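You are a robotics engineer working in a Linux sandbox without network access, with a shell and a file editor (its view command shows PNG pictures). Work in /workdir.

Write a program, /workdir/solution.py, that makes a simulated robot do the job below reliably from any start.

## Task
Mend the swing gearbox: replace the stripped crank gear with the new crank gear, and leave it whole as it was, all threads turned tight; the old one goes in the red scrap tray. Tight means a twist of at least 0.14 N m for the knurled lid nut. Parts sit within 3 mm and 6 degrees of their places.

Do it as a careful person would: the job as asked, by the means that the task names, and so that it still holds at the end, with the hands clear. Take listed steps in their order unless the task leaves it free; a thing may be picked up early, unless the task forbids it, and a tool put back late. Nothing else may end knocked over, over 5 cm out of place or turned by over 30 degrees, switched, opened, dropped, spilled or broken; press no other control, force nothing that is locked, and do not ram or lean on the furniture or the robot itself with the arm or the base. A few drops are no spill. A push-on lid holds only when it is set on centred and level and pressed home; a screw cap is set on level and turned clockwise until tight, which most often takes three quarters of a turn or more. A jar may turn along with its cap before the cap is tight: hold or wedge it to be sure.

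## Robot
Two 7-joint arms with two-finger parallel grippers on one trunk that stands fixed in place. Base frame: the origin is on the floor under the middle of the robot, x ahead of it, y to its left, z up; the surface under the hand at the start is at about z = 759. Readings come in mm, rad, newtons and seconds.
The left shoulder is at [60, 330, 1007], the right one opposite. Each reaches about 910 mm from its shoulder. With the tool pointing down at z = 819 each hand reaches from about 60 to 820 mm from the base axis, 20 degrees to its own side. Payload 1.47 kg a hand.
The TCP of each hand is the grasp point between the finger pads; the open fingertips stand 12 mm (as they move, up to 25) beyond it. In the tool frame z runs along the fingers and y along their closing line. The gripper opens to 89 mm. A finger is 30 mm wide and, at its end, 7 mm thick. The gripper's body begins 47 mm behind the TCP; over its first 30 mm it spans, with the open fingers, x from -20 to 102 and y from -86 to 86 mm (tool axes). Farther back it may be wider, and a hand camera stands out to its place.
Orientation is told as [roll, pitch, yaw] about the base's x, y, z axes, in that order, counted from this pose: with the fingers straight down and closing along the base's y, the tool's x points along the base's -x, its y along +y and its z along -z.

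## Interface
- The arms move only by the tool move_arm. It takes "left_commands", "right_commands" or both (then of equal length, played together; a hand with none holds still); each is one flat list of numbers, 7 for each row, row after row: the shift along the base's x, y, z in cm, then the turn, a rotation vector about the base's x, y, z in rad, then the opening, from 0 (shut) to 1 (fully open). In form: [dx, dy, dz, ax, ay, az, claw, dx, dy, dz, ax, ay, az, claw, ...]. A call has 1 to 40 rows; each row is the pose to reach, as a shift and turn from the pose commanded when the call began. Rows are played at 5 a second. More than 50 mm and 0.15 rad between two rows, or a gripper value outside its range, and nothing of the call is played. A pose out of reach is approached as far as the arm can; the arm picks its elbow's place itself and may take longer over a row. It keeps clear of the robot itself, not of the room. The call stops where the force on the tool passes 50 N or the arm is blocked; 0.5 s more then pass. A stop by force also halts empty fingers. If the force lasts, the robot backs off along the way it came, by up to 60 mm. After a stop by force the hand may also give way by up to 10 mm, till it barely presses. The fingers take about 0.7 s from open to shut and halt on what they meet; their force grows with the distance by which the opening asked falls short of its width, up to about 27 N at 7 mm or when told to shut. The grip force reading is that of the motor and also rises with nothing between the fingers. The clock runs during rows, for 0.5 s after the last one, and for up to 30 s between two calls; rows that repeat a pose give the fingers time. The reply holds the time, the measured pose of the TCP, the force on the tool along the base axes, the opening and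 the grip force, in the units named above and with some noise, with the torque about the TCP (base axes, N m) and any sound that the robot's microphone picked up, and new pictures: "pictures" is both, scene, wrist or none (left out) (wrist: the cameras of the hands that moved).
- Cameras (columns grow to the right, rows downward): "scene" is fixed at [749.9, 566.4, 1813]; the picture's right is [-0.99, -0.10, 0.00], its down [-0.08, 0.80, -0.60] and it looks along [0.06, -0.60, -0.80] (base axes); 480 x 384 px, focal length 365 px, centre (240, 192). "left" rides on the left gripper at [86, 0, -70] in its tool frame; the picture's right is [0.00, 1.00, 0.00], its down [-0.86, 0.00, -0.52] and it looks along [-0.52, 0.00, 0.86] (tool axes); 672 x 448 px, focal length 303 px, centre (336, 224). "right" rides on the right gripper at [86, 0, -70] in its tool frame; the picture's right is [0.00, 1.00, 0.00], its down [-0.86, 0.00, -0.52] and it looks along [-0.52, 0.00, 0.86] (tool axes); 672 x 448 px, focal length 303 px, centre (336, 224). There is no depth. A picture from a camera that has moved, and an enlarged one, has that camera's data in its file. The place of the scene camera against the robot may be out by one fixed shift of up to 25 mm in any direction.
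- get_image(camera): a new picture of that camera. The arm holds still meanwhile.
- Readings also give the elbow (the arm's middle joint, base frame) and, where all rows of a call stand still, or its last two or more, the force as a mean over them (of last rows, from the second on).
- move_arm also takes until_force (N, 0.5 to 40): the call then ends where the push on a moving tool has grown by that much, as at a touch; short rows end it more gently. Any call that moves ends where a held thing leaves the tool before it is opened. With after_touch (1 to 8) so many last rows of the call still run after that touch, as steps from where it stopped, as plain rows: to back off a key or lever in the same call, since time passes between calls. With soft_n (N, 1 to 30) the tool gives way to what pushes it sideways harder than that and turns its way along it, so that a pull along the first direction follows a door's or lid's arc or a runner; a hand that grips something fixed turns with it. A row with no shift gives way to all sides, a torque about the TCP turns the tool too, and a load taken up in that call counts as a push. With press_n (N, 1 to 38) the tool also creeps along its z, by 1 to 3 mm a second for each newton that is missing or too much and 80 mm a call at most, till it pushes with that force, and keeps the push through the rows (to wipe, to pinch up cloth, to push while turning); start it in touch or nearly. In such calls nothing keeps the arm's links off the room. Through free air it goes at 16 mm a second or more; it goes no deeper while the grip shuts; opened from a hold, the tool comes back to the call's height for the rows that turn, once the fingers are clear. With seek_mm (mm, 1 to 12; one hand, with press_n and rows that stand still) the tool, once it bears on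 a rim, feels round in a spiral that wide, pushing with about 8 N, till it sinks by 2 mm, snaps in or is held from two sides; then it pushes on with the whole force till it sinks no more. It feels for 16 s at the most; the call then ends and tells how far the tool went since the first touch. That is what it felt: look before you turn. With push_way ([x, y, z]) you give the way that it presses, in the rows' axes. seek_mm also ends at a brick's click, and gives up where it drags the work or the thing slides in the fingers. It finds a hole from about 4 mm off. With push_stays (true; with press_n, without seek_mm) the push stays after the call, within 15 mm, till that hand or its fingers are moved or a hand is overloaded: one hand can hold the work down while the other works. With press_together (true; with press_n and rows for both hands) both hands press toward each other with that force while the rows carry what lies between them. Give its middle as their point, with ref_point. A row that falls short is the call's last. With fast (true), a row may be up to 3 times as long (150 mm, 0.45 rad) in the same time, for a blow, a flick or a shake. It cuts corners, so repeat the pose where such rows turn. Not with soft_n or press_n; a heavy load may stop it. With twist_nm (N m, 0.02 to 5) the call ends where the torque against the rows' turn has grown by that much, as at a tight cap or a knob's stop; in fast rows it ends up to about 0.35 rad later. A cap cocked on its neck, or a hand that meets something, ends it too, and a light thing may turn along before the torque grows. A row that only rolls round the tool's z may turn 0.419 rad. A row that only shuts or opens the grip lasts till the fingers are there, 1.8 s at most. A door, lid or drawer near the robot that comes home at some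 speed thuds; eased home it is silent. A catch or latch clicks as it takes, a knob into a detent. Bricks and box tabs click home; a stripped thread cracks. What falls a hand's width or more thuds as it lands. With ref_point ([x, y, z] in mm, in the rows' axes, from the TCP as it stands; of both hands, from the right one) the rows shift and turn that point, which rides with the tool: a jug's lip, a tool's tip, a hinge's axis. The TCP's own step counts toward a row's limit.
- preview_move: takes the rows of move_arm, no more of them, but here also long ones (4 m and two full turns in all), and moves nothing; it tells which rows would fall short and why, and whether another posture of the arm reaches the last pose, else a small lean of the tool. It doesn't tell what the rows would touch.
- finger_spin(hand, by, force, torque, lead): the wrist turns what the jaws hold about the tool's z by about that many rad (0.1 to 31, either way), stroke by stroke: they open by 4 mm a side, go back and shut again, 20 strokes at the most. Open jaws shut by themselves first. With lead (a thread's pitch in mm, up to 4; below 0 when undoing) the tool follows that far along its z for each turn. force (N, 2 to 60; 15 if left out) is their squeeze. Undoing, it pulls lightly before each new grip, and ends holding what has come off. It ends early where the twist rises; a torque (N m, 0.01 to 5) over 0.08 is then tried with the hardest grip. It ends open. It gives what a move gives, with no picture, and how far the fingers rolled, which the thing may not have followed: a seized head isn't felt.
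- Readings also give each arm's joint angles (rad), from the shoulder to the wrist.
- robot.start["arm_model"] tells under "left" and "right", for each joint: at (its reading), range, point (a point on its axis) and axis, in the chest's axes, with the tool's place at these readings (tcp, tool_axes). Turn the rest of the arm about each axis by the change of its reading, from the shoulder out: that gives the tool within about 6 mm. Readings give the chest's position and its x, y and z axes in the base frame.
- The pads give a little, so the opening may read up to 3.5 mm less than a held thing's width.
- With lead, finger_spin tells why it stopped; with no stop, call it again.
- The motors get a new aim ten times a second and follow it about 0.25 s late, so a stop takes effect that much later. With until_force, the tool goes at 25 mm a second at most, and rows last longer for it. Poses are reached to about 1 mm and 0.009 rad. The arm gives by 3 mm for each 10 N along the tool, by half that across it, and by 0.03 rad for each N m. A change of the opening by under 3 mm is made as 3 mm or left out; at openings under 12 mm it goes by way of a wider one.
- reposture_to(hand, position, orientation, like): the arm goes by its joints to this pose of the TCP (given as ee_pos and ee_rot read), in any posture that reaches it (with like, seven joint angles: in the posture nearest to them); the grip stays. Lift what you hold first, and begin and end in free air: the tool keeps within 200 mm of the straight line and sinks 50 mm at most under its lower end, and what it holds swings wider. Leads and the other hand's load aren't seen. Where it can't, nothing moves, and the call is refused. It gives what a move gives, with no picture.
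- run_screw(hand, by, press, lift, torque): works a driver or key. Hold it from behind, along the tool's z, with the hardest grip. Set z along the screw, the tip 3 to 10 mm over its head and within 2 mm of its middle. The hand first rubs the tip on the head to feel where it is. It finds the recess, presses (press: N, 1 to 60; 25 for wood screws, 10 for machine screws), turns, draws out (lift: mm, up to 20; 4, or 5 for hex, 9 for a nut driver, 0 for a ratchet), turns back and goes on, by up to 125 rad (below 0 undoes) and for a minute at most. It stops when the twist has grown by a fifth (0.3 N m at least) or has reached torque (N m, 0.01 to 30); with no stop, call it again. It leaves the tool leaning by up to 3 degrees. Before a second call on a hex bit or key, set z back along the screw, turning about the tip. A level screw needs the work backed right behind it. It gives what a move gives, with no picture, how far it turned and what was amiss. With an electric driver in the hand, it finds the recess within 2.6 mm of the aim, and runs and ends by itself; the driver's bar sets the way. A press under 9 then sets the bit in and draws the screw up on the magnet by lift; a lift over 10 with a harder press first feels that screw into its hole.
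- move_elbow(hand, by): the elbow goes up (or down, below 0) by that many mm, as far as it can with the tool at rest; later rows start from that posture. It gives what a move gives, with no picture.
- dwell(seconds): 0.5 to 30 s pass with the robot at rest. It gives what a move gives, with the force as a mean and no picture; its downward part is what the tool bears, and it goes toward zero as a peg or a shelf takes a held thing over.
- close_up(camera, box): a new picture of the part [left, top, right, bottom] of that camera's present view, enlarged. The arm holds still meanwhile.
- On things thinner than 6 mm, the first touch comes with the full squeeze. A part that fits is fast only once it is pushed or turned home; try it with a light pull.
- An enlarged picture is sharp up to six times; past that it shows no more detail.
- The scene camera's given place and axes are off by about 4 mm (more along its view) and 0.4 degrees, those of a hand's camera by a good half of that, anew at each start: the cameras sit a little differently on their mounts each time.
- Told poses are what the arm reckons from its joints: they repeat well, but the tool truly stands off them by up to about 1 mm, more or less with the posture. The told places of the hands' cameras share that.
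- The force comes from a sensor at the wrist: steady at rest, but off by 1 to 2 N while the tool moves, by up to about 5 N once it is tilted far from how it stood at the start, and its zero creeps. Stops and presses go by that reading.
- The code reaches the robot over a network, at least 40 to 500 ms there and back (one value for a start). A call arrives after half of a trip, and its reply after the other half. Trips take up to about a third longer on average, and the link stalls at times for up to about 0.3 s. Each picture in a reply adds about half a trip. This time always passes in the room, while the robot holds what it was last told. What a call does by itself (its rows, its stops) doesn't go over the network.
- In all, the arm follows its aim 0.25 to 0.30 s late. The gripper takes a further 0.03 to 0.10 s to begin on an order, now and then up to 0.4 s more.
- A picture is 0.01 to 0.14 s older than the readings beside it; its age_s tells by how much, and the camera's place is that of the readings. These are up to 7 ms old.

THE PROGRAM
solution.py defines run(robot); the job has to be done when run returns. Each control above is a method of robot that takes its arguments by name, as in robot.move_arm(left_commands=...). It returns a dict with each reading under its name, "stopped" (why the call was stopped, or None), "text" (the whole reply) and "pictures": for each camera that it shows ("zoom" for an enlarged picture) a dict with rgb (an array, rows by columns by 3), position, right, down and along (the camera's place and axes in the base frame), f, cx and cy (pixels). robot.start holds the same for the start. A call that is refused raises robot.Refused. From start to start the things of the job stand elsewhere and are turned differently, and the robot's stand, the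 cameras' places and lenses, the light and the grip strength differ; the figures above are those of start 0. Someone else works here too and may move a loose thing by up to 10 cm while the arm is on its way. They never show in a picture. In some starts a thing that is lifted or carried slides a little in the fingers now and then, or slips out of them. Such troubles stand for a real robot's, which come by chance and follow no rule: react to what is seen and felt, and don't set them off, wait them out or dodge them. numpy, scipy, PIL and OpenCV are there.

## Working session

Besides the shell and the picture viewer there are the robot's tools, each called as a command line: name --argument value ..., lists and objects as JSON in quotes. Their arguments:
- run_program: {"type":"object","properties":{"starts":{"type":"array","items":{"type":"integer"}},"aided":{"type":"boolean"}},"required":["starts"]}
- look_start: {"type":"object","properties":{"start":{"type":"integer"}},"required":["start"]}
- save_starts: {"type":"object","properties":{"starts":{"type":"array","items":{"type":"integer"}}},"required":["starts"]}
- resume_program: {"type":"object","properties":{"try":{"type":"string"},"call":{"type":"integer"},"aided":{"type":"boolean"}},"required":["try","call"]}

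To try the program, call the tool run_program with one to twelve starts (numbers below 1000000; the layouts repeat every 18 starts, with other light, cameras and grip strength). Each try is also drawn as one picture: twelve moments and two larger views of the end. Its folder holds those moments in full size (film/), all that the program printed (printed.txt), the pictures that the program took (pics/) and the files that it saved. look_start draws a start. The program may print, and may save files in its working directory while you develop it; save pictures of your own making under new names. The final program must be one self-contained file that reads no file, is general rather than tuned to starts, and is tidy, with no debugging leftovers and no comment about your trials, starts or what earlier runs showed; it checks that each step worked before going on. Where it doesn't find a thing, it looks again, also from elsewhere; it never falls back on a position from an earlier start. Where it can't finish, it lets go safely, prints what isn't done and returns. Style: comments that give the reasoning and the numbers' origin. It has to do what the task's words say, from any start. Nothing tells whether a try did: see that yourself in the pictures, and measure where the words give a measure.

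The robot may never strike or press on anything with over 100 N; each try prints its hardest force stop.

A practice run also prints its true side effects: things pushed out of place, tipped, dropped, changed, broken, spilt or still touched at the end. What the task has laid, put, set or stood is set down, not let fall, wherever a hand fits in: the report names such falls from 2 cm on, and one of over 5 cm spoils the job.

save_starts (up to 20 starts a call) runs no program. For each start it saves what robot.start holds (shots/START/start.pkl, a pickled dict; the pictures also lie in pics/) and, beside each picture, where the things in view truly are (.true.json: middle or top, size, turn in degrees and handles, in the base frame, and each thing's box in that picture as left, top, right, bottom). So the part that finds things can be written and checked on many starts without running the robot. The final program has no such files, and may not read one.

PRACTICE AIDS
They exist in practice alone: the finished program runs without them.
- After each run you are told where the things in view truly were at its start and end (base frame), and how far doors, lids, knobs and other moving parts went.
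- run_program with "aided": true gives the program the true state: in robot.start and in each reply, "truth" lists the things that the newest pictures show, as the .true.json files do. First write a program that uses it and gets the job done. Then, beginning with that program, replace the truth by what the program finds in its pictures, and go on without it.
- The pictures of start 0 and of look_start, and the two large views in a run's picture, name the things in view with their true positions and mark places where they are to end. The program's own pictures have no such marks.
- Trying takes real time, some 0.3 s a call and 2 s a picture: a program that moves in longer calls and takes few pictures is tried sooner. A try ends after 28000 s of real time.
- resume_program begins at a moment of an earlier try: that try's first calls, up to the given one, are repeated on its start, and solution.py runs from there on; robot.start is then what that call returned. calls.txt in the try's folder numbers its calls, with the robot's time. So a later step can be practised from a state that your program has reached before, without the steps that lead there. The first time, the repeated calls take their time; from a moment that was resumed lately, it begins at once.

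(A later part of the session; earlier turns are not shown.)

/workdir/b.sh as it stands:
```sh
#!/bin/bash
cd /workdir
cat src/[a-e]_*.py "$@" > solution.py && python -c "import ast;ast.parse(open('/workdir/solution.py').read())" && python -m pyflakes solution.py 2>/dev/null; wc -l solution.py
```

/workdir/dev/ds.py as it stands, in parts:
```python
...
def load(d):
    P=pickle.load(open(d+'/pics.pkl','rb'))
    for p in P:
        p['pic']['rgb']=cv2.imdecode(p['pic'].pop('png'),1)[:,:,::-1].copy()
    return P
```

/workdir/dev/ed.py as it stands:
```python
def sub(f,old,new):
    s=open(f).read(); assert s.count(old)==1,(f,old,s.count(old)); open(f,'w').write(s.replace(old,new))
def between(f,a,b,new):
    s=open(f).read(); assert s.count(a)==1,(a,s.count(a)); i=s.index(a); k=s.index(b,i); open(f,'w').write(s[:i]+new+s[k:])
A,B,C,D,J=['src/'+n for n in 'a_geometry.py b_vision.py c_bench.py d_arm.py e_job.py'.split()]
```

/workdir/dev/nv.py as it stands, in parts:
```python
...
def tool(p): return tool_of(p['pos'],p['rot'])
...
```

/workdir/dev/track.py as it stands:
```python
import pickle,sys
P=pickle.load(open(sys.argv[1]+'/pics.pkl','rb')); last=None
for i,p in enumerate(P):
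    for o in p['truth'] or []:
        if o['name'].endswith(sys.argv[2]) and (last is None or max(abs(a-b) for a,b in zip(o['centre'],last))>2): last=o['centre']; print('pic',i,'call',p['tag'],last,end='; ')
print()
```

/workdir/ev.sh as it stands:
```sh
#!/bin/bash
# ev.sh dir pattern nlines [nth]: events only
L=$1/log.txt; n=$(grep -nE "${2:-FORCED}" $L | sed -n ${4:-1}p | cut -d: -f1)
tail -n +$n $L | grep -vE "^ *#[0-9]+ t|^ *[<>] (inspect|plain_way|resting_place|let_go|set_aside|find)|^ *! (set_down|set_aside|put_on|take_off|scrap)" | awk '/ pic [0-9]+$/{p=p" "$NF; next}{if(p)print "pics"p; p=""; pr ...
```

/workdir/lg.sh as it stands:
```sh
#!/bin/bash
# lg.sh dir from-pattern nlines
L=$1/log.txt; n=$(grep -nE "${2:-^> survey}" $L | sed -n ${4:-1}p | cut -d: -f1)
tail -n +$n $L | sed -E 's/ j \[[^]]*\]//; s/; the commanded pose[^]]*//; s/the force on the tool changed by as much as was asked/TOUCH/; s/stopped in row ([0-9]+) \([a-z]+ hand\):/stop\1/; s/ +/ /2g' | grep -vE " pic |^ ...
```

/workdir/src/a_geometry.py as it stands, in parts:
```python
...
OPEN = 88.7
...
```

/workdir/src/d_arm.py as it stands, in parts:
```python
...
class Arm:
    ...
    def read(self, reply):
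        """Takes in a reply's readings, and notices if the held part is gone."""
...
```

```bash
cd /workdir && head -20 runs/071_start139/log.txt | cut -c1-420; head -8 runs/066_start139/log.txt | sed -E 's/ +/ /g; s/F \[[^]]*\]//' | cut -c1-300; python - <<'E'
import pickle
for s in range(18):
    d=pickle.load(open(f'/workdir/shots/{s}/start.pkl','rb')); print(s,d['left_ee_pos'],d['left_joint angles'],d['right_ee_pos'],d['right_joint angles'])
E
grep -n "self.claw" src/*.py
```

```text
> survey 
 > first_sight 
 < first_sight [<[618. -88. 759.] hd -87 tilt 0.0>,[v,v]] 1.0s 
 > withdraw left 
  > reset 
  ! reset Refused('1.0011273957158962 is not a number from 0 to 1') Traceback (most recent call last):
  File "solution.py", line 1859, in g
    try: r=f(s,*a,**k)
           ~^^^^^^^^^^
  File "solution.py", line 971, in reset
    self.play(self.route([high], step=45))
    ~~~~~~~~~^^^^^^^^^^^^^^^^^^^^^^^^^^^^^
  File "solution.py", line 950, in play
    reply = self.robot.move_arm(**self.commands(poses[first:first + 40]), **options)
  File "solution.py", line 1838, in g
    r=f(**k); _CALLS[0]+=1; _CLOCK[0]=r.get('clock',_CLOCK[0])
           ~~~~~~~~~~~~^^
> survey 
 > first_sight 
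 < first_sight [<[618. -88. 759.] hd -87 tilt 0.0>,[v,v]] 1.2s 
 > withdraw left 
 #1 t4.9 l 13r <[ 248.9 420. 1096.6] yaw 91 lean 0>  w 88.8 j [ 0.02 -0.95 -0.24 2.36 -0.19 1.72 -1.7 ] e 212 
 #2 t9.1 r 13r <[ 586.9 69.6 1048. ] yaw -87 lean 5>  w 88.8 j [ 0.98 0.73 -0.67 0.9 0.45 1.53 -1.15] e 191 
 #3 pic 0
 #4 t11.2 r 4r <[ 615.2 -38.5 1048.5] yaw -87 lean 0>  w 88.8 j [ 0.86 0.68 -0.72 0.97 0.43 1.61 -1.33] e 203 
0 [368.9, 131.3, 1137.8] [0.932, -0.363, -0.276, 1.897, -0.098, 1.595, -2.471] [411.8, -212.0, 1079.3] [1.381, -0.578, -0.782, 2.061, -0.396, 1.518, -2.433]
1 [454.9, 84.2, 1051.6] [0.468, -0.049, 0.087, 1.852, 0.003, 1.339, -2.588] [442.3, -326.2, 1065.7] [-1.21, -0.635, 0.899, 2.059, 0.487, 1.518, 2.698]
2 [368.9, 129.7, 1145.6] [0.927, -0.349, -0.271, 1.861, -0.091, 1.62, -2.478] [447.5, -203.4, 1066.4] [1.777, -0.714, -1.045, 1.969, -0.602, 1.581, -2.286]
3 [376.4, 107.4, 1069.3] [0.684, -0.312, -0.061, 2.065, -0.019, 1.389, -2.512] [400.7, -231.1, 1086.1] [1.353, -0.649, -0.752, 2.08, -0.426, 1.567, -2.428]
4 [381.7, 86.4, 1133.2] [0.691, -0.229, -0.037, 1.805, -0.009, 1.566, -2.487] [371.8, -275.9, 1085.8] [1.265, -0.815, -0.689, 2.169, -0.483, 1.651, -2.431]
5 [423.4, 440.7, 1065.4] [-1.1, -0.442, 0.644, 2.087, 0.262, 1.421, 2.601] [317.3, 43.7, 1140.3] [0.892, -0.052, 0.072, 1.602, 0.003, 1.592, -2.176]
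6 [364.3, 143.3, 1145.2] [1.08, -0.412, -0.391, 1.895, -0.154, 1.632, -2.431] [359.3, -156.4, 1090.5] [1.011, -0.483, -0.365, 2.11, -0.168, 1.489, -2.442]
7 [436.4, 152.4, 1047.6] [1.443, -0.349, -0.859, 2.025, -0.267, 1.36, -2.468] [416.1, -202.0, 1050.1] [1.405, -0.564, -0.824, 2.128, -0.408, 1.429, -2.417]
8 [362.3, 147.9, 1100.5] [1.096, -0.466, -0.417, 2.059, -0.183, 1.515, -2.412] [439.0, -147.5, 1050.7] [1.461, -0.332, -0.871, 2.005, -0.258, 1.363, -2.468]
9 [377.3, 106.6, 1109.3] [0.89, -0.305, -0.227, 1.936, -0.066, 1.503, -2.461] [408.8, -217.0, 1085.2] [1.37, -0.592, -0.768, 2.054, -0.398, 1.541, -2.435]
10 [358.1, 158.3, 1092.6] [1.122, -0.513, -0.443, 2.107, -0.213, 1.506, -2.398] [364.6, -142.9, 1092.2] [1.051, -0.445, -0.384, 2.075, -0.164, 1.485, -2.428]
11 [432.1, 165.9, 1061.0] [1.428, -0.403, -0.838, 2.019, -0.298, 1.407, -2.459] [400.3, -232.2, 1057.6] [1.333, -0.665, -0.77, 2.169, -0.445, 1.494, -2.423]
12 [384.7, 73.6, 1109.4] [0.618, -0.209, 0.044, 1.855, 0.009, 1.496, -2.482] [396.3, -239.3, 1064.3] [1.316, -0.686, -0.752, 2.164, -0.449, 1.52, -2.428]
13 [441.7, 137.5, 1064.9] [1.236, -0.234, -0.682, 1.946, -0.148, 1.379, -2.546] [394.7, -243.0, 1043.7] [1.312, -0.71, -0.77, 2.229, -0.48, 1.478, -2.419]
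14 [376.0, 109.5, 1081.8] [0.902, -0.326, -0.243, 2.032, -0.079, 1.428, -2.459] [350.1, -174.5, 1136.3] [1.121, -0.536, -0.428, 1.993, -0.215, 1.642, -2.412]
15 [369.0, 132.1, 1120.2] [0.935, -0.377, -0.283, 1.958, -0.103, 1.548, -2.466] [343.6, -187.7, 1123.8] [1.126, -0.599, -0.44, 2.065, -0.243, 1.628, -2.4]
16 [495.1, 0.5, 1084.2] [0.236, 0.272, 0.506, 1.398, -0.131, 1.501, -2.407] [384.0, -416.3, 1073.7] [-1.056, -0.614, 0.576, 2.182, 0.319, 1.497, 2.55]
17 [385.6, 69.8, 1138.5] [0.607, -0.18, 0.058, 1.742, 0.01, 1.581, -2.475] [440.0, -347.8, 1065.2] [-1.056, -0.52, 0.784, 2.08, 0.36, 1.456, 2.756]
src/d_arm.py:20:        self.claw = self.opening / OPEN
src/d_arm.py:99:            rows += [*(pose.p - self.tool.p) / 10, *turned, self.claw]
src/d_arm.py:114:            self.claw = min(opening / OPEN, 1)
src/d_arm.py:170:        self.claw = min(opening / OPEN, 1)
src/d_arm.py:180:            self.claw = self.opening / OPEN
```

```bash
cd /workdir && python - <<'E'
exec(open('dev/ed.py').read())
sub(D,"rows += [*(pose.p - self.tool.p) / 10, *turned, self.claw]","rows += [*(pose.p - self.tool.p) / 10, *turned, min(self.claw, 1)]")
sub(D,"            self.claw = min(opening / OPEN, 1)\n        # Carried","            self.claw = opening / OPEN\n        # Carried")
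sub(D,"        self.claw = min(opening / OPEN, 1)\n        self.play","        self.claw = opening / OPEN\n        self.play")
E
cat > solution.py <<'E'
import numpy as np
def run(robot):
    s=robot.start
    for side in ('left','right'):
        j=s[side+'_joint angles']
        like=[0,-.4,0,2,0,1.5,j[6]]
        try:
            r=robot.reposture_to(hand=side,position=s[side+'_ee_pos'],orientation=s[side+'_ee_rot'],like=like)
            print(side,s[side+'_ee_pos'],j,'->',r[side+'_joint angles'],round(r[side+'_elbow'][2]-1007),r['clock'])
        except robot.Refused as e: print(side,j,'refused',e)
E
```

```text
(no output)
```

run_program --starts '[139,131,16]' --aided true

```text
start 139: the program ran to its end; ended at 3 s after 2 calls; force stops 0; side effects: none; picture: runs/072_start139/film.png
truly, at the start (base frame, mm): new crank gear middle [696.0, -96.0, 772.0], turned -96.0 degrees; gearbox lid middle [610.0, -92.0, 823.0], turned -90.0 degrees; knurled lid nut middle [610.0, -55.0, 841.0], turned -90.0 degrees; swing knob middle [608.0, -113.0, 847.0], turned -90.0 degrees; swing scrap top [538.0, 21.0, 763.0], turned 41.0 degrees; red scrap tray middle [538.0, 21.0, 771.0], turned 41.0 degrees
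truly, at the end (base frame, mm): new crank gear middle [696.0, -96.0, 772.0], turned -96.0 degrees; gearbox lid middle [610.0, -92.0, 823.0], turned -90.0 degrees; knurled lid nut middle [610.0, -55.0, 841.0], turned -90.0 degrees; swing knob middle [608.0, -113.0, 847.0], turned -90.0 degrees; swing scrap top [538.0, 21.0, 763.0], turned 41.0 degrees; red scrap tray middle [538.0, 21.0, 771.0], turned 41.0 degrees
left [385.7, 69.6, 1126.9] [0.611, -0.188, 0.056, 1.784, 0.01, 1.546, -2.475] -> [0.3, -0.201, 0.325, 1.782, 0.063, 1.55, -2.524] 297 1.3
right [428.1, -260.0, 1038.5] [1.553, -0.82, -0.963, 2.138, -0.644, 1.557, -2.353] -> [0.682, -0.387, -0.415, 2.183, -0.161, 1.321, -2.808] 289 3.3

start 131: the program ran to its end; ended at 3 s after 2 calls; force stops 0; side effects: none; picture: runs/072_start131/film.png
truly, at the start (base frame, mm): new crank gear middle [468.0, 399.0, 772.0], turned 22.0 degrees; gearbox lid middle [567.0, 437.0, 823.0], turned -45.0 degrees; knurled lid nut middle [541.0, 463.0, 841.0], turned -45.0 degrees; swing knob middle [581.0, 421.0, 847.0], turned -45.0 degrees; swing scrap top [428.0, 561.0, 763.0], turned 173.0 degrees; red scrap tray middle [428.0, 561.0, 771.0], turned 173.0 degrees
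truly, at the end (base frame, mm): new crank gear middle [468.0, 399.0, 772.0], turned 22.0 degrees; gearbox lid middle [567.0, 437.0, 823.0], turned -45.0 degrees; knurled lid nut middle [541.0, 463.0, 841.0], turned -45.0 degrees; swing knob middle [581.0, 421.0, 847.0], turned -45.0 degrees; swing scrap top [428.0, 561.0, 763.0], turned 173.0 degrees; red scrap tray middle [428.0, 561.0, 771.0], turned 173.0 degrees
left [338.9, 512.2, 1131.9] [-0.932, -0.482, 0.251, 2.005, 0.117, 1.604, 2.436] -> [-0.272, -0.476, -0.216, 2.007, -0.099, 1.602, 2.674] 284 1.6
right [462.5, 17.4, 1060.9] [0.567, 0.187, 0.164, 1.546, -0.031, 1.412, -2.407] -> [0.567, 0.187, 0.164, 1.545, -0.031, 1.412, -2.407] 278 2.5

start 16: the program ran to its end; ended at 3 s after 2 calls; force stops 0; side effects: none; picture: runs/072_start16/film.png
truly, at the start (base frame, mm): new crank gear middle [413.0, -307.0, 772.0], turned -55.0 degrees; gearbox lid middle [510.0, -192.0, 823.0], turned -90.0 degrees; knurled lid nut middle [510.0, -155.0, 841.0], turned -90.0 degrees; swing knob middle [508.0, -213.0, 847.0], turned -90.0 degrees; swing scrap top [605.0, -58.0, 763.0], turned -26.0 degrees; red scrap tray middle [605.0, -58.0, 771.0], turned -26.0 degrees
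truly, at the end (base frame, mm): new crank gear middle [413.0, -307.0, 772.0], turned -55.0 degrees; gearbox lid middle [510.0, -192.0, 823.0], turned -90.0 degrees; knurled lid nut middle [510.0, -155.0, 841.0], turned -90.0 degrees; swing knob middle [508.0, -213.0, 847.0], turned -90.0 degrees; swing scrap top [605.0, -58.0, 763.0], turned -26.0 degrees; red scrap tray middle [605.0, -58.0, 771.0], turned -26.0 degrees
left [495.1, 0.5, 1084.2] [0.236, 0.272, 0.506, 1.398, -0.131, 1.501, -2.407] -> [0.562, 0.244, 0.103, 1.398, -0.024, 1.496, -2.477] 272 1.3
right [384.0, -416.3, 1073.7] [-1.056, -0.614, 0.576, 2.182, 0.319, 1.497, 2.55] -> [-0.215, -0.489, -0.035, 2.197, -0.017, 1.429, 2.901] 283 3.0
```

```bash
cd /workdir && ./b.sh dev/hook.py dev/drophook.py
```

```text
1935 solution.py
```

run_program --starts '[139,131,130,141,145,146,150,152]' --aided true

```text
start 139: the program ran to its end; ended at 791 s after 321 calls; force stops 0; side effects: none; picture: runs/073_start139/film.png
truly, at the start (base frame, mm): new crank gear middle [696.0, -96.0, 772.0], turned -96.0 degrees; gearbox lid middle [610.0, -92.0, 823.0], turned -90.0 degrees; knurled lid nut middle [610.0, -55.0, 841.0], turned -90.0 degrees; swing knob middle [608.0, -113.0, 847.0], turned -90.0 degrees; swing scrap top [538.0, 21.0, 763.0], turned 41.0 degrees; red scrap tray middle [538.0, 21.0, 771.0], turned 41.0 degrees
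truly, at the end (base frame, mm): new crank gear middle [608.0, -86.0, 812.0], turned -96.0 degrees; gearbox lid middle [611.0, -92.0, 823.0], turned -90.0 degrees; knurled lid nut middle [610.0, -55.0, 841.0], turned -9.0 degrees; swing knob middle [608.0, -113.0, 847.0], turned -90.0 degrees; stripped crank gear middle [548.0, 26.0, 776.0], turned -85.0 degrees; swing scrap top [539.0, 21.0, 763.0], turned 41.0 degrees
truly, parts that move: press ram slides from 0 (shut) to 44 (open) mm: -0 at the start, -0 to -0 on the way, -0 at the end
put the stripped gear into the scrap tray: dropped; dropped
The gearbox is mended.
calls 321 clock 790.5 cpu 67

start 131: the program ran to its end; ended at 1066 s after 467 calls; force stops 0; side effects: none; picture: runs/073_start131/film.png
truly, at the start (base frame, mm): new crank gear middle [468.0, 399.0, 772.0], turned 22.0 degrees; gearbox lid middle [567.0, 437.0, 823.0], turned -45.0 degrees; knurled lid nut middle [541.0, 463.0, 841.0], turned -45.0 degrees; swing knob middle [581.0, 421.0, 847.0], turned -45.0 degrees; swing scrap top [428.0, 561.0, 763.0], turned 173.0 degrees; red scrap tray middle [428.0, 561.0, 771.0], turned 173.0 degrees
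truly, at the end (base frame, mm): gearbox lid middle [567.0, 438.0, 823.0], turned -45.0 degrees; knurled lid nut middle [541.0, 463.0, 841.0], turned -35.0 degrees; swing knob middle [581.0, 421.0, 847.0], turned -65.0 degrees; stripped crank gear middle [434.0, 561.0, 776.0], turned -45.0 degrees; swing scrap top [428.0, 561.0, 763.0], turned 173.0 degrees; red scrap tray middle [428.0, 561.0, 771.0], turned 173.0 degrees
truly, parts that move: press ram slides from 0 (shut) to 44 (open) mm: -0 at the start, -0 to -0 on the way, -0 at the end; left front guard clip turns from 0 (shut) to 90 (open) degrees: 90 at the start, 90 to 90 on the way, 90 at the end
lift the lid off: dropped
push the knob home: dropped
The gearbox is mended.
calls 467 clock 1065.6 cpu 148

start 130: the program ran to its end; ended at 864 s after 352 calls; force stops 0; side effects: none; picture: runs/073_start130/film.png
truly, at the start (base frame, mm): new crank gear middle [519.0, -99.0, 772.0], turned -85.0 degrees; gearbox lid middle [610.0, -142.0, 823.0], turned -90.0 degrees; knurled lid nut middle [610.0, -105.0, 841.0], turned -90.0 degrees; swing knob middle [608.0, -163.0, 847.0], turned -90.0 degrees; swing scrap top [572.0, 39.0, 763.0], turned 8.0 degrees; red scrap tray middle [572.0, 39.0, 771.0], turned 8.0 degrees
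truly, at the end (base frame, mm): new crank gear middle [608.0, -136.0, 812.0], turned -86.0 degrees; gearbox lid middle [610.0, -142.0, 823.0], turned -90.0 degrees; knurled lid nut middle [610.0, -105.0, 841.0], turned 107.0 degrees; swing knob middle [608.0, -163.0, 847.0], turned -90.0 degrees; stripped crank gear middle [568.0, 35.0, 776.0], turned -90.0 degrees; swing scrap top [572.0, 39.0, 763.0], turned 8.0 degrees
truly, parts that move: press ram slides from 0 (shut) to 44 (open) mm: -0 at the start, -0 to -0 on the way, -0 at the end; press lever turns from 0 (shut) to 115 (open) degrees: -0 at the start, -0 to -0 on the way, -0 at the end; left front guard clip turns from 0 (shut) to 90 (open) degrees: 90 at the start, 90 to 90 on the way, 90 at the end
unscrew the lid nut: dropped
lift the lid off: dropped
lift the worm wheel out: dropped
The gearbox is mended.
calls 352 clock 864.2 cpu 100

start 141: the program ran to its end; ended at 596 s after 218 calls; force stops 0; side effects: swing wheel on the floor; picture: runs/073_start141/film.png
truly, at the start (base frame, mm): new crank gear middle [689.0, -8.0, 772.0], turned 33.0 degrees; gearbox lid middle [660.0, -92.0, 823.0], turned -90.0 degrees; knurled lid nut middle [660.0, -55.0, 841.0], turned -90.0 degrees; swing knob middle [658.0, -113.0, 847.0], turned -90.0 degrees; swing scrap top [568.0, 112.0, 763.0], turned -70.0 degrees; red scrap tray middle [568.0, 112.0, 771.0], turned -70.0 degrees
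truly, at the end (base frame, mm): new crank gear middle [689.0, -8.0, 772.0], turned 33.0 degrees; worm wheel middle [399.0, -117.0, 13.0], turned -77.0 degrees; gearbox lid middle [546.0, -50.0, 767.0], turned -90.0 degrees; knurled lid nut middle [631.0, 23.0, 769.0], turned -22.0 degrees; swing knob middle [585.0, -142.0, 773.0], turned -103.0 degrees; stripped crank gear middle [658.0, -86.0, 812.0], turned -90.0 degrees; swing scrap top [568.0, 112.0, 763.0], turned -70.0 degrees
truly, parts that move: press ram slides from 0 (shut) to 44 (open) mm: -0 at the start, -0 to -0 on the way, -0 at the end; press lever turns from 0 (shut) to 115 (open) degrees: -0 at the start, -0 to -0 on the way, -0 at the end
pull the knob off: dropped
lift the worm wheel out: dropped; dropped
Giving up: the worm wheel is nowhere to be seen. Not done: lift the worm wheel out; put the stripped gear into the scrap tray; fit the new crank gear; fit the worm wheel; fit the lid; screw the lid nut tight; push the knob home; see that the stripped gear is still in the tray.
calls 218 clock 595.7 cpu 115

start 145: the program ran to its end; ended at 1899 s after 755 calls; force stops 0; side effects: none; picture: runs/073_start145/film.png
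truly, at the start (base frame, mm): new crank gear middle [674.0, 15.0, 772.0], turned -141.0 degrees; gearbox lid middle [610.0, -142.0, 823.0], turned -90.0 degrees; knurled lid nut middle [610.0, -105.0, 841.0], turned -90.0 degrees; swing knob middle [608.0, -163.0, 847.0], turned -90.0 degrees; swing scrap top [511.0, -113.0, 763.0], turned -101.0 degrees; red scrap tray middle [511.0, -113.0, 771.0], turned -101.0 degrees
truly, at the end (base frame, mm): new crank gear middle [608.0, -136.0, 812.0], turned -136.0 degrees; gearbox lid middle [610.0, -141.0, 823.0], turned -90.0 degrees; knurled lid nut middle [610.0, -105.0, 841.0], turned -1.0 degrees; swing knob middle [608.0, -163.0, 847.0], turned -103.0 degrees; stripped crank gear middle [518.0, -108.0, 776.0], turned -96.0 degrees; swing scrap top [513.0, -112.0, 763.0], turned -101.0 degrees
truly, parts that move: press ram slides from 0 (shut) to 44 (open) mm: -0 at the start, -0 to -0 on the way, -0 at the end; press lever turns from 0 (shut) to 115 (open) degrees: -0 at the start, -0 to -0 on the way, -0 at the end
put the stripped gear into the scrap tray: dropped; the fingers met something on their way to the stripped crank gear; there is no way to take hold of the stripped crank gear; there is no way to take hold of the stripped crank gear; the fingers met something on their way to the stripped crank gear; dropped
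fit the worm wheel: the fingers did not close on the worm wheel
The gearbox is mended.
calls 755 clock 1899.1 cpu 382

start 146: the program ran to its end; ended at 835 s after 351 calls; force stops 0; side effects: none; picture: runs/073_start146/film.png
truly, at the start (base frame, mm): new crank gear middle [439.0, -19.0, 772.0], turned 96.0 degrees; gearbox lid middle [510.0, -42.0, 823.0], turned -90.0 degrees; knurled lid nut middle [510.0, -5.0, 841.0], turned -90.0 degrees; swing knob middle [508.0, -63.0, 847.0], turned -90.0 degrees; swing scrap top [484.0, 135.0, 763.0], turned -69.0 degrees; red scrap tray middle [484.0, 135.0, 771.0], turned -69.0 degrees
truly, at the end (base frame, mm): gearbox lid middle [511.0, -43.0, 823.0], turned -90.0 degrees; knurled lid nut middle [510.0, -5.0, 841.0], turned -104.0 degrees; swing knob middle [508.0, -63.0, 847.0], turned -81.0 degrees; stripped crank gear middle [477.0, 159.0, 776.0], turned -75.0 degrees; swing scrap top [471.0, 168.0, 763.0], turned -65.0 degrees
truly, parts that move: press ram slides from 0 (shut) to 44 (open) mm: -0 at the start, -0 to -0 on the way, -0 at the end; bottom second small parts rack drawer slides from 0 (shut) to 125 (open) mm: 0 at the start, 0 to 0 on the way, 0 at the end; bottom left small parts rack drawer slides from 0 (shut) to 125 (open) mm: 0 at the start, 0 to 0 on the way, 0 at the end; bottom third small parts rack drawer slides from 0 (shut) to 125 (open) mm: 0 at the start, 0 to 0 on the way, 0 at the end; bottom right small parts rack drawer slides from 0 (shut) to 125 (open) mm: 0 at the start, 0 to 0 on the way, 0 at the end; top left small parts rack drawer slides from 0 (shut) to 125 (open) mm: 0 at the start, 0 to 0 on the way, 0 at the end
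pull the knob off: dropped
unscrew the lid nut: dropped
fit the new crank gear: dropped
The gearbox is mended.
calls 351 clock 834.6 cpu 77

start 150: the program ran to its end; ended at 1269 s after 592 calls; force stops 0; side effects: none; picture: runs/073_start150/film.png
truly, at the start (base frame, mm): new crank gear middle [515.0, 15.0, 772.0], turned -98.0 degrees; gearbox lid middle [610.0, -42.0, 823.0], turned -90.0 degrees; knurled lid nut middle [610.0, -5.0, 841.0], turned -90.0 degrees; swing knob middle [608.0, -63.0, 847.0], turned -90.0 degrees; swing scrap top [604.0, 146.0, 763.0], turned -51.0 degrees; red scrap tray middle [604.0, 146.0, 771.0], turned -51.0 degrees
truly, at the end (base frame, mm): gearbox lid middle [611.0, -42.0, 823.0], turned -90.0 degrees; knurled lid nut middle [610.0, -5.0, 841.0], turned -178.0 degrees; swing knob middle [608.0, -63.0, 847.0], turned -149.0 degrees; stripped crank gear middle [606.0, 140.0, 776.0], turned 60.0 degrees; swing scrap top [600.0, 146.0, 763.0], turned -52.0 degrees
truly, parts that move: press ram slides from 0 (shut) to 44 (open) mm: -0 at the start, -0 to -0 on the way, -0 at the end; press lever turns from 0 (shut) to 115 (open) degrees: -0 at the start, -0 to -0 on the way, -0 at the end
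pull the knob off: dropped
unscrew the lid nut: it slipped out of the fingers
lift the worm wheel out: dropped
put the stripped gear into the scrap tray: dropped
The gearbox is mended.
calls 592 clock 1269.1 cpu 210

start 152: the program ran to its end; ended at 1348 s after 566 calls; force stops 0; side effects: none; picture: runs/073_start152/film.png
truly, at the start (base frame, mm): new crank gear middle [699.0, 95.0, 772.0], turned -138.0 degrees; gearbox lid middle [610.0, -42.0, 823.0], turned -90.0 degrees; knurled lid nut middle [610.0, -5.0, 841.0], turned -90.0 degrees; swing knob middle [608.0, -63.0, 847.0], turned -90.0 degrees; swing scrap top [586.0, 112.0, 763.0], turned 53.0 degrees; red scrap tray middle [586.0, 112.0, 771.0], turned 53.0 degrees
truly, at the end (base frame, mm): gearbox lid middle [610.0, -42.0, 823.0], turned -91.0 degrees; knurled lid nut middle [610.0, -5.0, 841.0], turned -78.0 degrees; swing knob middle [608.0, -63.0, 847.0], turned -90.0 degrees; stripped crank gear middle [585.0, 113.0, 776.0], turned -91.0 degrees; swing scrap top [585.0, 113.0, 763.0], turned 53.0 degrees
truly, parts that move: press ram slides from 0 (shut) to 44 (open) mm: -0 at the start, -0 to -0 on the way, -0 at the end
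lift the worm wheel out: dropped
fit the lid: it slipped out of the fingers; it slipped out of the fingers
screw the lid nut tight: dropped; the lid nut is not where it was; dropped; it slipped out of the fingers; it slipped out of the fingers
The gearbox is mended.
calls 566 clock 1347.5 cpu 185
```

```bash
cd /workdir && sed -i 's/grep -vE "^ \*#\[0-9\]+ t|/grep -vE "preview every|^ *#[0-9]+ t|/' ev.sh && sed -i 's/grep -vE " pic |/grep -vE "preview every| pic |/' lg.sh && ./ev.sh runs/073_start141 "FORCED DROP worm" 16 1; echo; ./ev.sh runs/073_start145 "FORCED" 60 1 | cut -c1-150; echo; python dev/track.py runs/073_start146 "red scrap tray" | head
```

```text
FORCED DROP worm wheel [ 63.6 -42.9 141.6]
> take_off worm wheel 
pics 19 20 21 22 23 24
recognise worm wheel [ 612.39 -146.31 773.7 ] 1.38 <[ 614.4 -156.8 762.5] hd -167 tilt 40.6> ERR [-0.66 0.12 0.42]
> shift worm wheel 
> take worm wheel <[-7.8 -7.8 43.3] yaw 45 lean 0> [21,13] 
pics 25
judge inspect worm wheel 1.46 <[ 614.6 -155.8 764.5] hd 135 tilt 40.1> ERR [-0.38 1.09 2.42] 
> set_down <[ 629. -278.5 759.2] hd 105 tilt 0.0> 
FORCED DROP worm wheel [129.08 -34.67 143.61]
! shift Setback('dropped') 
> take_off worm wheel 
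pics 26 27 28 29 30 31
recognise worm wheel [ 726.14 -234.06 767.2 ] 0.12 <[ 741.4 -242.6 784.6] yaw 171 lean 61> ERR [ 331.1 -123.85 765.41]
pics 32 33 34
recognise worm wheel [ 628.64 -234.06 767.2 ] 0.06 <[ 636.8 -211.7 765. ] yaw -96 lean 61> ERR [ 237.8 -106.12 745.76]

FORCED DROP stripped crank gear [-23.92 -68.31 97.22]
> scrap 
pics 14 15 16 17 18 19
recognise stripped crank gear [ 486.35 -141.91 790.4 ] 0.82 <[ 483. -147.2 782.5] yaw 81 lean 58> ERR [ 0.74 -0.43 0.64]
pics 20 21 22
recognise stripped crank gear [ 606.35 -201.91 790.4 ] 0.12 <[ 621.8 -202.9 810.2] hd 91 tilt 75.7> ERR [136.89 -79.52 38.46]
pics 23 24 25
recognise stripped crank gear [ 486.35 -141.91 790.4 ] 0.83 <[ 483.1 -147.3 782.8] yaw 67 lean 59> ERR [ 0.76 -0.51 0.97]
pics 26 27 28 29 30
recognise stripped crank gear [ 490.1 -141.91 790.4 ] 0.84 <[ 483.1 -147.2 782.7] yaw 92 lean 59> ERR [ 0.75 -0.4 0.91]
pics 31 32 33 34 35 36 37
recognise stripped crank gear [ 486.35 -141.91 790.4 ] 0.81 <[ 483. -147.1 782.6] yaw 81 lean 58> ERR [ 0.72 -0.37 0.83]
pics 38 39 40
recognise stripped crank gear [ 486.35 -138.16 790.4 ] 0.84 <[ 482.8 -147.1 782.5] yaw 95 lean 58> ERR [ 0.57 -0.42 0.54]
pics 41 42 43
recognise stripped crank gear [ 490.1 -141.91 790.4 ] 0.79 <[ 483.1 -147.2 782.2] yaw 67 lean 58> ERR [ 0.68 -0.4 0.42]
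> shift stripped crank gear 
> take stripped crank gear <[-24.8 0. 20.6] hd 180 tilt 67.5> [21,13] 
pics 44
judge inspect stripped crank gear 1.02 <[ 483.3 -147.1 785.1] yaw 76 lean 50> ERR [ 0.71 -1.37 1.78] 
! take Setback('the fingers met something on their way to the stripped crank gear') 
! shift Setback('the fingers met something on their way to the stripped crank gear') 
> scrap 
pics 45 46 47 48 49 50
recognise stripped crank gear [ 490.1 -141.91 790.4 ] 0.83 <[ 483.8 -146.7 782.5] yaw 81 lean 58> ERR [0.39 0. 0.65]
pics 51 52 53
recognise stripped crank gear [ 606.35 -201.91 790.4 ] 0.12 <[ 621.7 -203.2 809.6] hd 91 tilt 76.0> ERR [135.82 -79.78 37.69]
pics 54 55 56
recognise stripped crank gear [ 486.35 -141.91 790.4 ] 0.77 <[ 483.7 -146.9 782.6] yaw 72 lean 59> ERR [ 0.31 -0.11 0.87]
pics 57 58 59 60 61
recognise stripped crank gear [ 490.1 -141.91 790.4 ] 0.83 <[ 483.7 -146.7 782.5] yaw 81 lean 58> ERR [ 0.36 -0.01 0.68]
pics 62 63 64
recognise stripped crank gear [ 486.35 -138.16 790.4 ] 0.87 <[ 483.5 -146.7 782.7] yaw 75 lean 58> ERR [ 0.26 -0.08 0.72]
pics 65 66 67 68 69 70 71
recognise stripped crank gear [ 490.1 -141.91 790.4 ] 0.83 <[ 483.7 -146.7 782.4] yaw 67 lean 58> ERR [0.35 0.1 0.57]
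> shift stripped crank gear 
! shift Setback('there is no way to take hold of the stripped crank gear') 
> scrap 
pics 72 73 74 75 76 77
recognise stripped crank gear [ 490.1 -141.91 790.4 ] 0.81 <[ 483.7 -146.8 782.6] yaw 81 lean 58> ERR [ 0.31 -0.04 0.75]
pics 78 79 80
recognise stripped crank gear [ 606.35 -201.91 790.4 ] 0.17 <[ 603.4 -196.9 788.2] hd 85 tilt 106.0> ERR [117.23 -48.36 9.61]
pics 81 82 83
recognise stripped crank gear [ 670.1 -228.16 767.9 ] 0.20 <[ 682. -223.1 765.3] hd 4 tilt 105.4> ERR [183.49 -87.3 -13.18]
pics 84 85 86 87 88
recognise stripped crank gear [ 490.1 -141.91 790.4 ] 0.86 <[ 483.7 -146.8 782.6] yaw 81 lean 58> ERR [ 0.36 -0.04 0.82]
pics 89 90 91 92 93 94 95
recognise stripped crank gear [ 490.1 -141.91 790.4 ] 0.79 <[ 483.7 -146.8 782.3] yaw 81 lean 58> ERR [0.34 0.01 0.53]
pics 96 97 98
recognise stripped crank gear [ 490.1 -141.91 790.4 ] 0.80 <[ 483.9 -146.5 782.6] yaw 92 lean 59> ERR [0.56 0.26 0.85]
> shift stripped crank gear 
! shift Setback('there is no way to take hold of the stripped crank gear') 
> scrap 
pics 99 100 101 102 103 104
recognise stripped crank gear [ 490.1 -141.91 790.4 ] 0.82 <[ 483.8 -146.6 782.8] yaw 67 lean 59> ERR [0.45 0.19 1.01]
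pics 105 106 107
recognise stripped crank gear [ 606.35 -201.91 767.9 ] 0.19 <[ 604.7 -182.8 777.6] hd -85 tilt 87.6> ERR [118.65 -59.8 3.12]
pics 108 109 110
recognise stripped crank gear [ 621.35 -246.91 857.9 ] -0.03 <[ 636.8 -251.5 861.9] yaw 175 lean 68> ERR [ 138.81 -115.03 81.93]
pics 111 112 113 114 115

pic 0 call 5 [484.0, 135.0, 771.0]; pic 18 call 106 [471.0, 168.0, 771.0]; 
```

```bash
cd /workdir && python - <<'E'
import pickle,re,numpy as np
P=pickle.load(open('runs/073_start146/pics.pkl','rb'))
for i,p in enumerate(P[:20]):
    o=[o for o in p['truth'] if o['name']=='red scrap tray']
    print(i,p['tag'],o and o[0]['centre'],end=' | ')
E
echo; awk '/#10[0-9] /{exit}1' runs/073_start146/log.txt | grep -E "#[0-9]+ t" | tail -22 | sed -E 's/ j \[[^]]*\]//; s/ +/ /g' | cut -c1-130
```

```text
0 5 [484.0, 135.0, 771.0] | 1 8 [484.0, 135.0, 771.0] | 2 11 [484.0, 135.0, 771.0] | 3 14 [484.0, 135.0, 771.0] | 4 17 [484.0, 135.0, 771.0] | 5 20 [484.0, 135.0, 771.0] | 6 29 [484.0, 135.0, 771.0] | 7 32 [484.0, 135.0, 771.0] | 8 35 [484.0, 135.0, 771.0] | 9 38 [484.0, 135.0, 771.0] | 10 50 [484.0, 135.0, 771.0] | 11 53 [484.0, 135.0, 771.0] | 12 56 [484.0, 135.0, 771.0] | 13 59 [484.0, 135.0, 771.0] | 14 62 [484.0, 135.0, 771.0] | 15 65 [484.0, 135.0, 771.0] | 16 70 [484.0, 135.0, 771.0] | 17 90 [484.0, 135.0, 771.0] | 18 106 [471.0, 168.0, 771.0] | 19 109 [471.0, 168.0, 771.0] | 
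 #74 t153.8 l 4r <[746.7 86.5 800.8] yaw -179 lean 56> F [0.7 0. 1.9] w 38.4 e 107 
 #75 t156.7 l 11r <[771.4 86.6 785. ] yaw -179 lean 56> F [0.6 0. 2.7] w 38.4 e 83 {'until_force': 5} 
 #76 t158.3 l 3r <[771.4 86.7 785.5] yaw -179 lean 57> F [0.7 0.4 3.6] w 21.6 e 83 
 #77 t160.0 l 5r <[771.4 86.1 794.7] yaw -179 lean 56> F [0.7 0. 1.6] w 21.6 e 90 {'until_force': 12} 
 #79 t161.5 l 3r <[771.3 86.5 822.6] yaw -179 lean 56> F [0.8 0.1 1.9] w 21.6 e 110 
 #80 t170.2 l 40r <[699.6 95.7 827.5] yaw 52 lean 37> F [0.2 0.3 1.2] w 21.6 e 170 
 #81 t172.7 l 9r <[695. 96.7 816.7] yaw 45 lean 37> F [0.1 0.3 1.4] w 21.6 e 165 
 #82 t175.6 l 13r <[694.8 96.9 790.3] yaw 45 lean 37> F [-0.1 0.1 1.6] w 21.6 e 152 {'until_force': 3} ["stopped in row 12 (left h
 #83 t177.0 l 4r <[696.5 95.7 790.3] yaw 45 lean 38> F [0.1 0.4 1.7] w 21.6 e 151 {'until_force': 7} ["stopped in row 4 (left hand
 #84 t178.4 l 4r <[696.3 95.7 790.2] yaw 46 lean 38> F [0.1 0.3 2. ] w 21.6 e 151 {'until_force': 7} ["stopped in row 4 (left hand
 #85 t179.9 l 3r <[696.4 95.7 790.2] yaw 46 lean 38> F [0.4 0.1 1.2] w 37.6 e 151 
 #86 t181.1 l 2r <[677.6 75.9 825.1] yaw 46 lean 38> F [0. 0.5 1.3] w 37.6 e 172 
 #88 t182.4 l 2r <[677.3 76.5 829.3] yaw 46 lean 38> F [0.2 0.3 1. ] w 37.6 e 174 
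 #89 t190.1 l 35r <[511. -4.2 908.8] yaw -90 lean 0> F [ 0.4 0.3 -0.1] w 37.6 e 241 
 #91 t191.8 l 2r <[510.3 -4. 893.1] yaw -90 lean 0> F [0. 0.2 0.1] w 37.6 e 238 
 #92 t193.3 l 4r <[510.1 -3.7 893.6] yaw -90 lean 0> F [0.2 0.5 0.1] w 37.6 e 238 
 #93 t194.8 l 4r <[510.8 -3.2 893.1] yaw -90 lean 0> F [ 0.4 -0.1 0.2] w 37.6 e 238 
 #94 t197.6 l 11r <[510.5 -3.3 862.7] yaw -90 lean 0> F [0.1 0.4 0.2] w 37.6 e 230 {'until_force': 5} 
 #95 t260.8 l 0r <[509.9 -4.9 864.8] yaw -31 lean 1> F [0.3 0. 0.2] w 32.4 e 240 {'by': -30, 'lead': -0.8, 'force': 60} ['fingers 
 #96 t321.1 l 0r <[510. -4.3 871.3] yaw -34 lean 1> F [ 0.1 0.1 -0.4] w 21.1 e 245 {'by': -30, 'lead': -0.8, 'force': 60} ['finger
 #97 t322.4 l 3r <[510. -4.3 871.1] yaw -34 lean 1> F [ 0.2 -0.1 -0.4] w 21.1 e 245 
 #98 t323.9 l 4r <[510.4 -4.5 879.7] yaw -34 lean 1> F [ 0.2 -0.3 -0.5] w 21.1 e 247 {'until_force': 12} 
```

```bash
cd /workdir && ./b.sh dev/hook.py
```

```text
1901 solution.py
```

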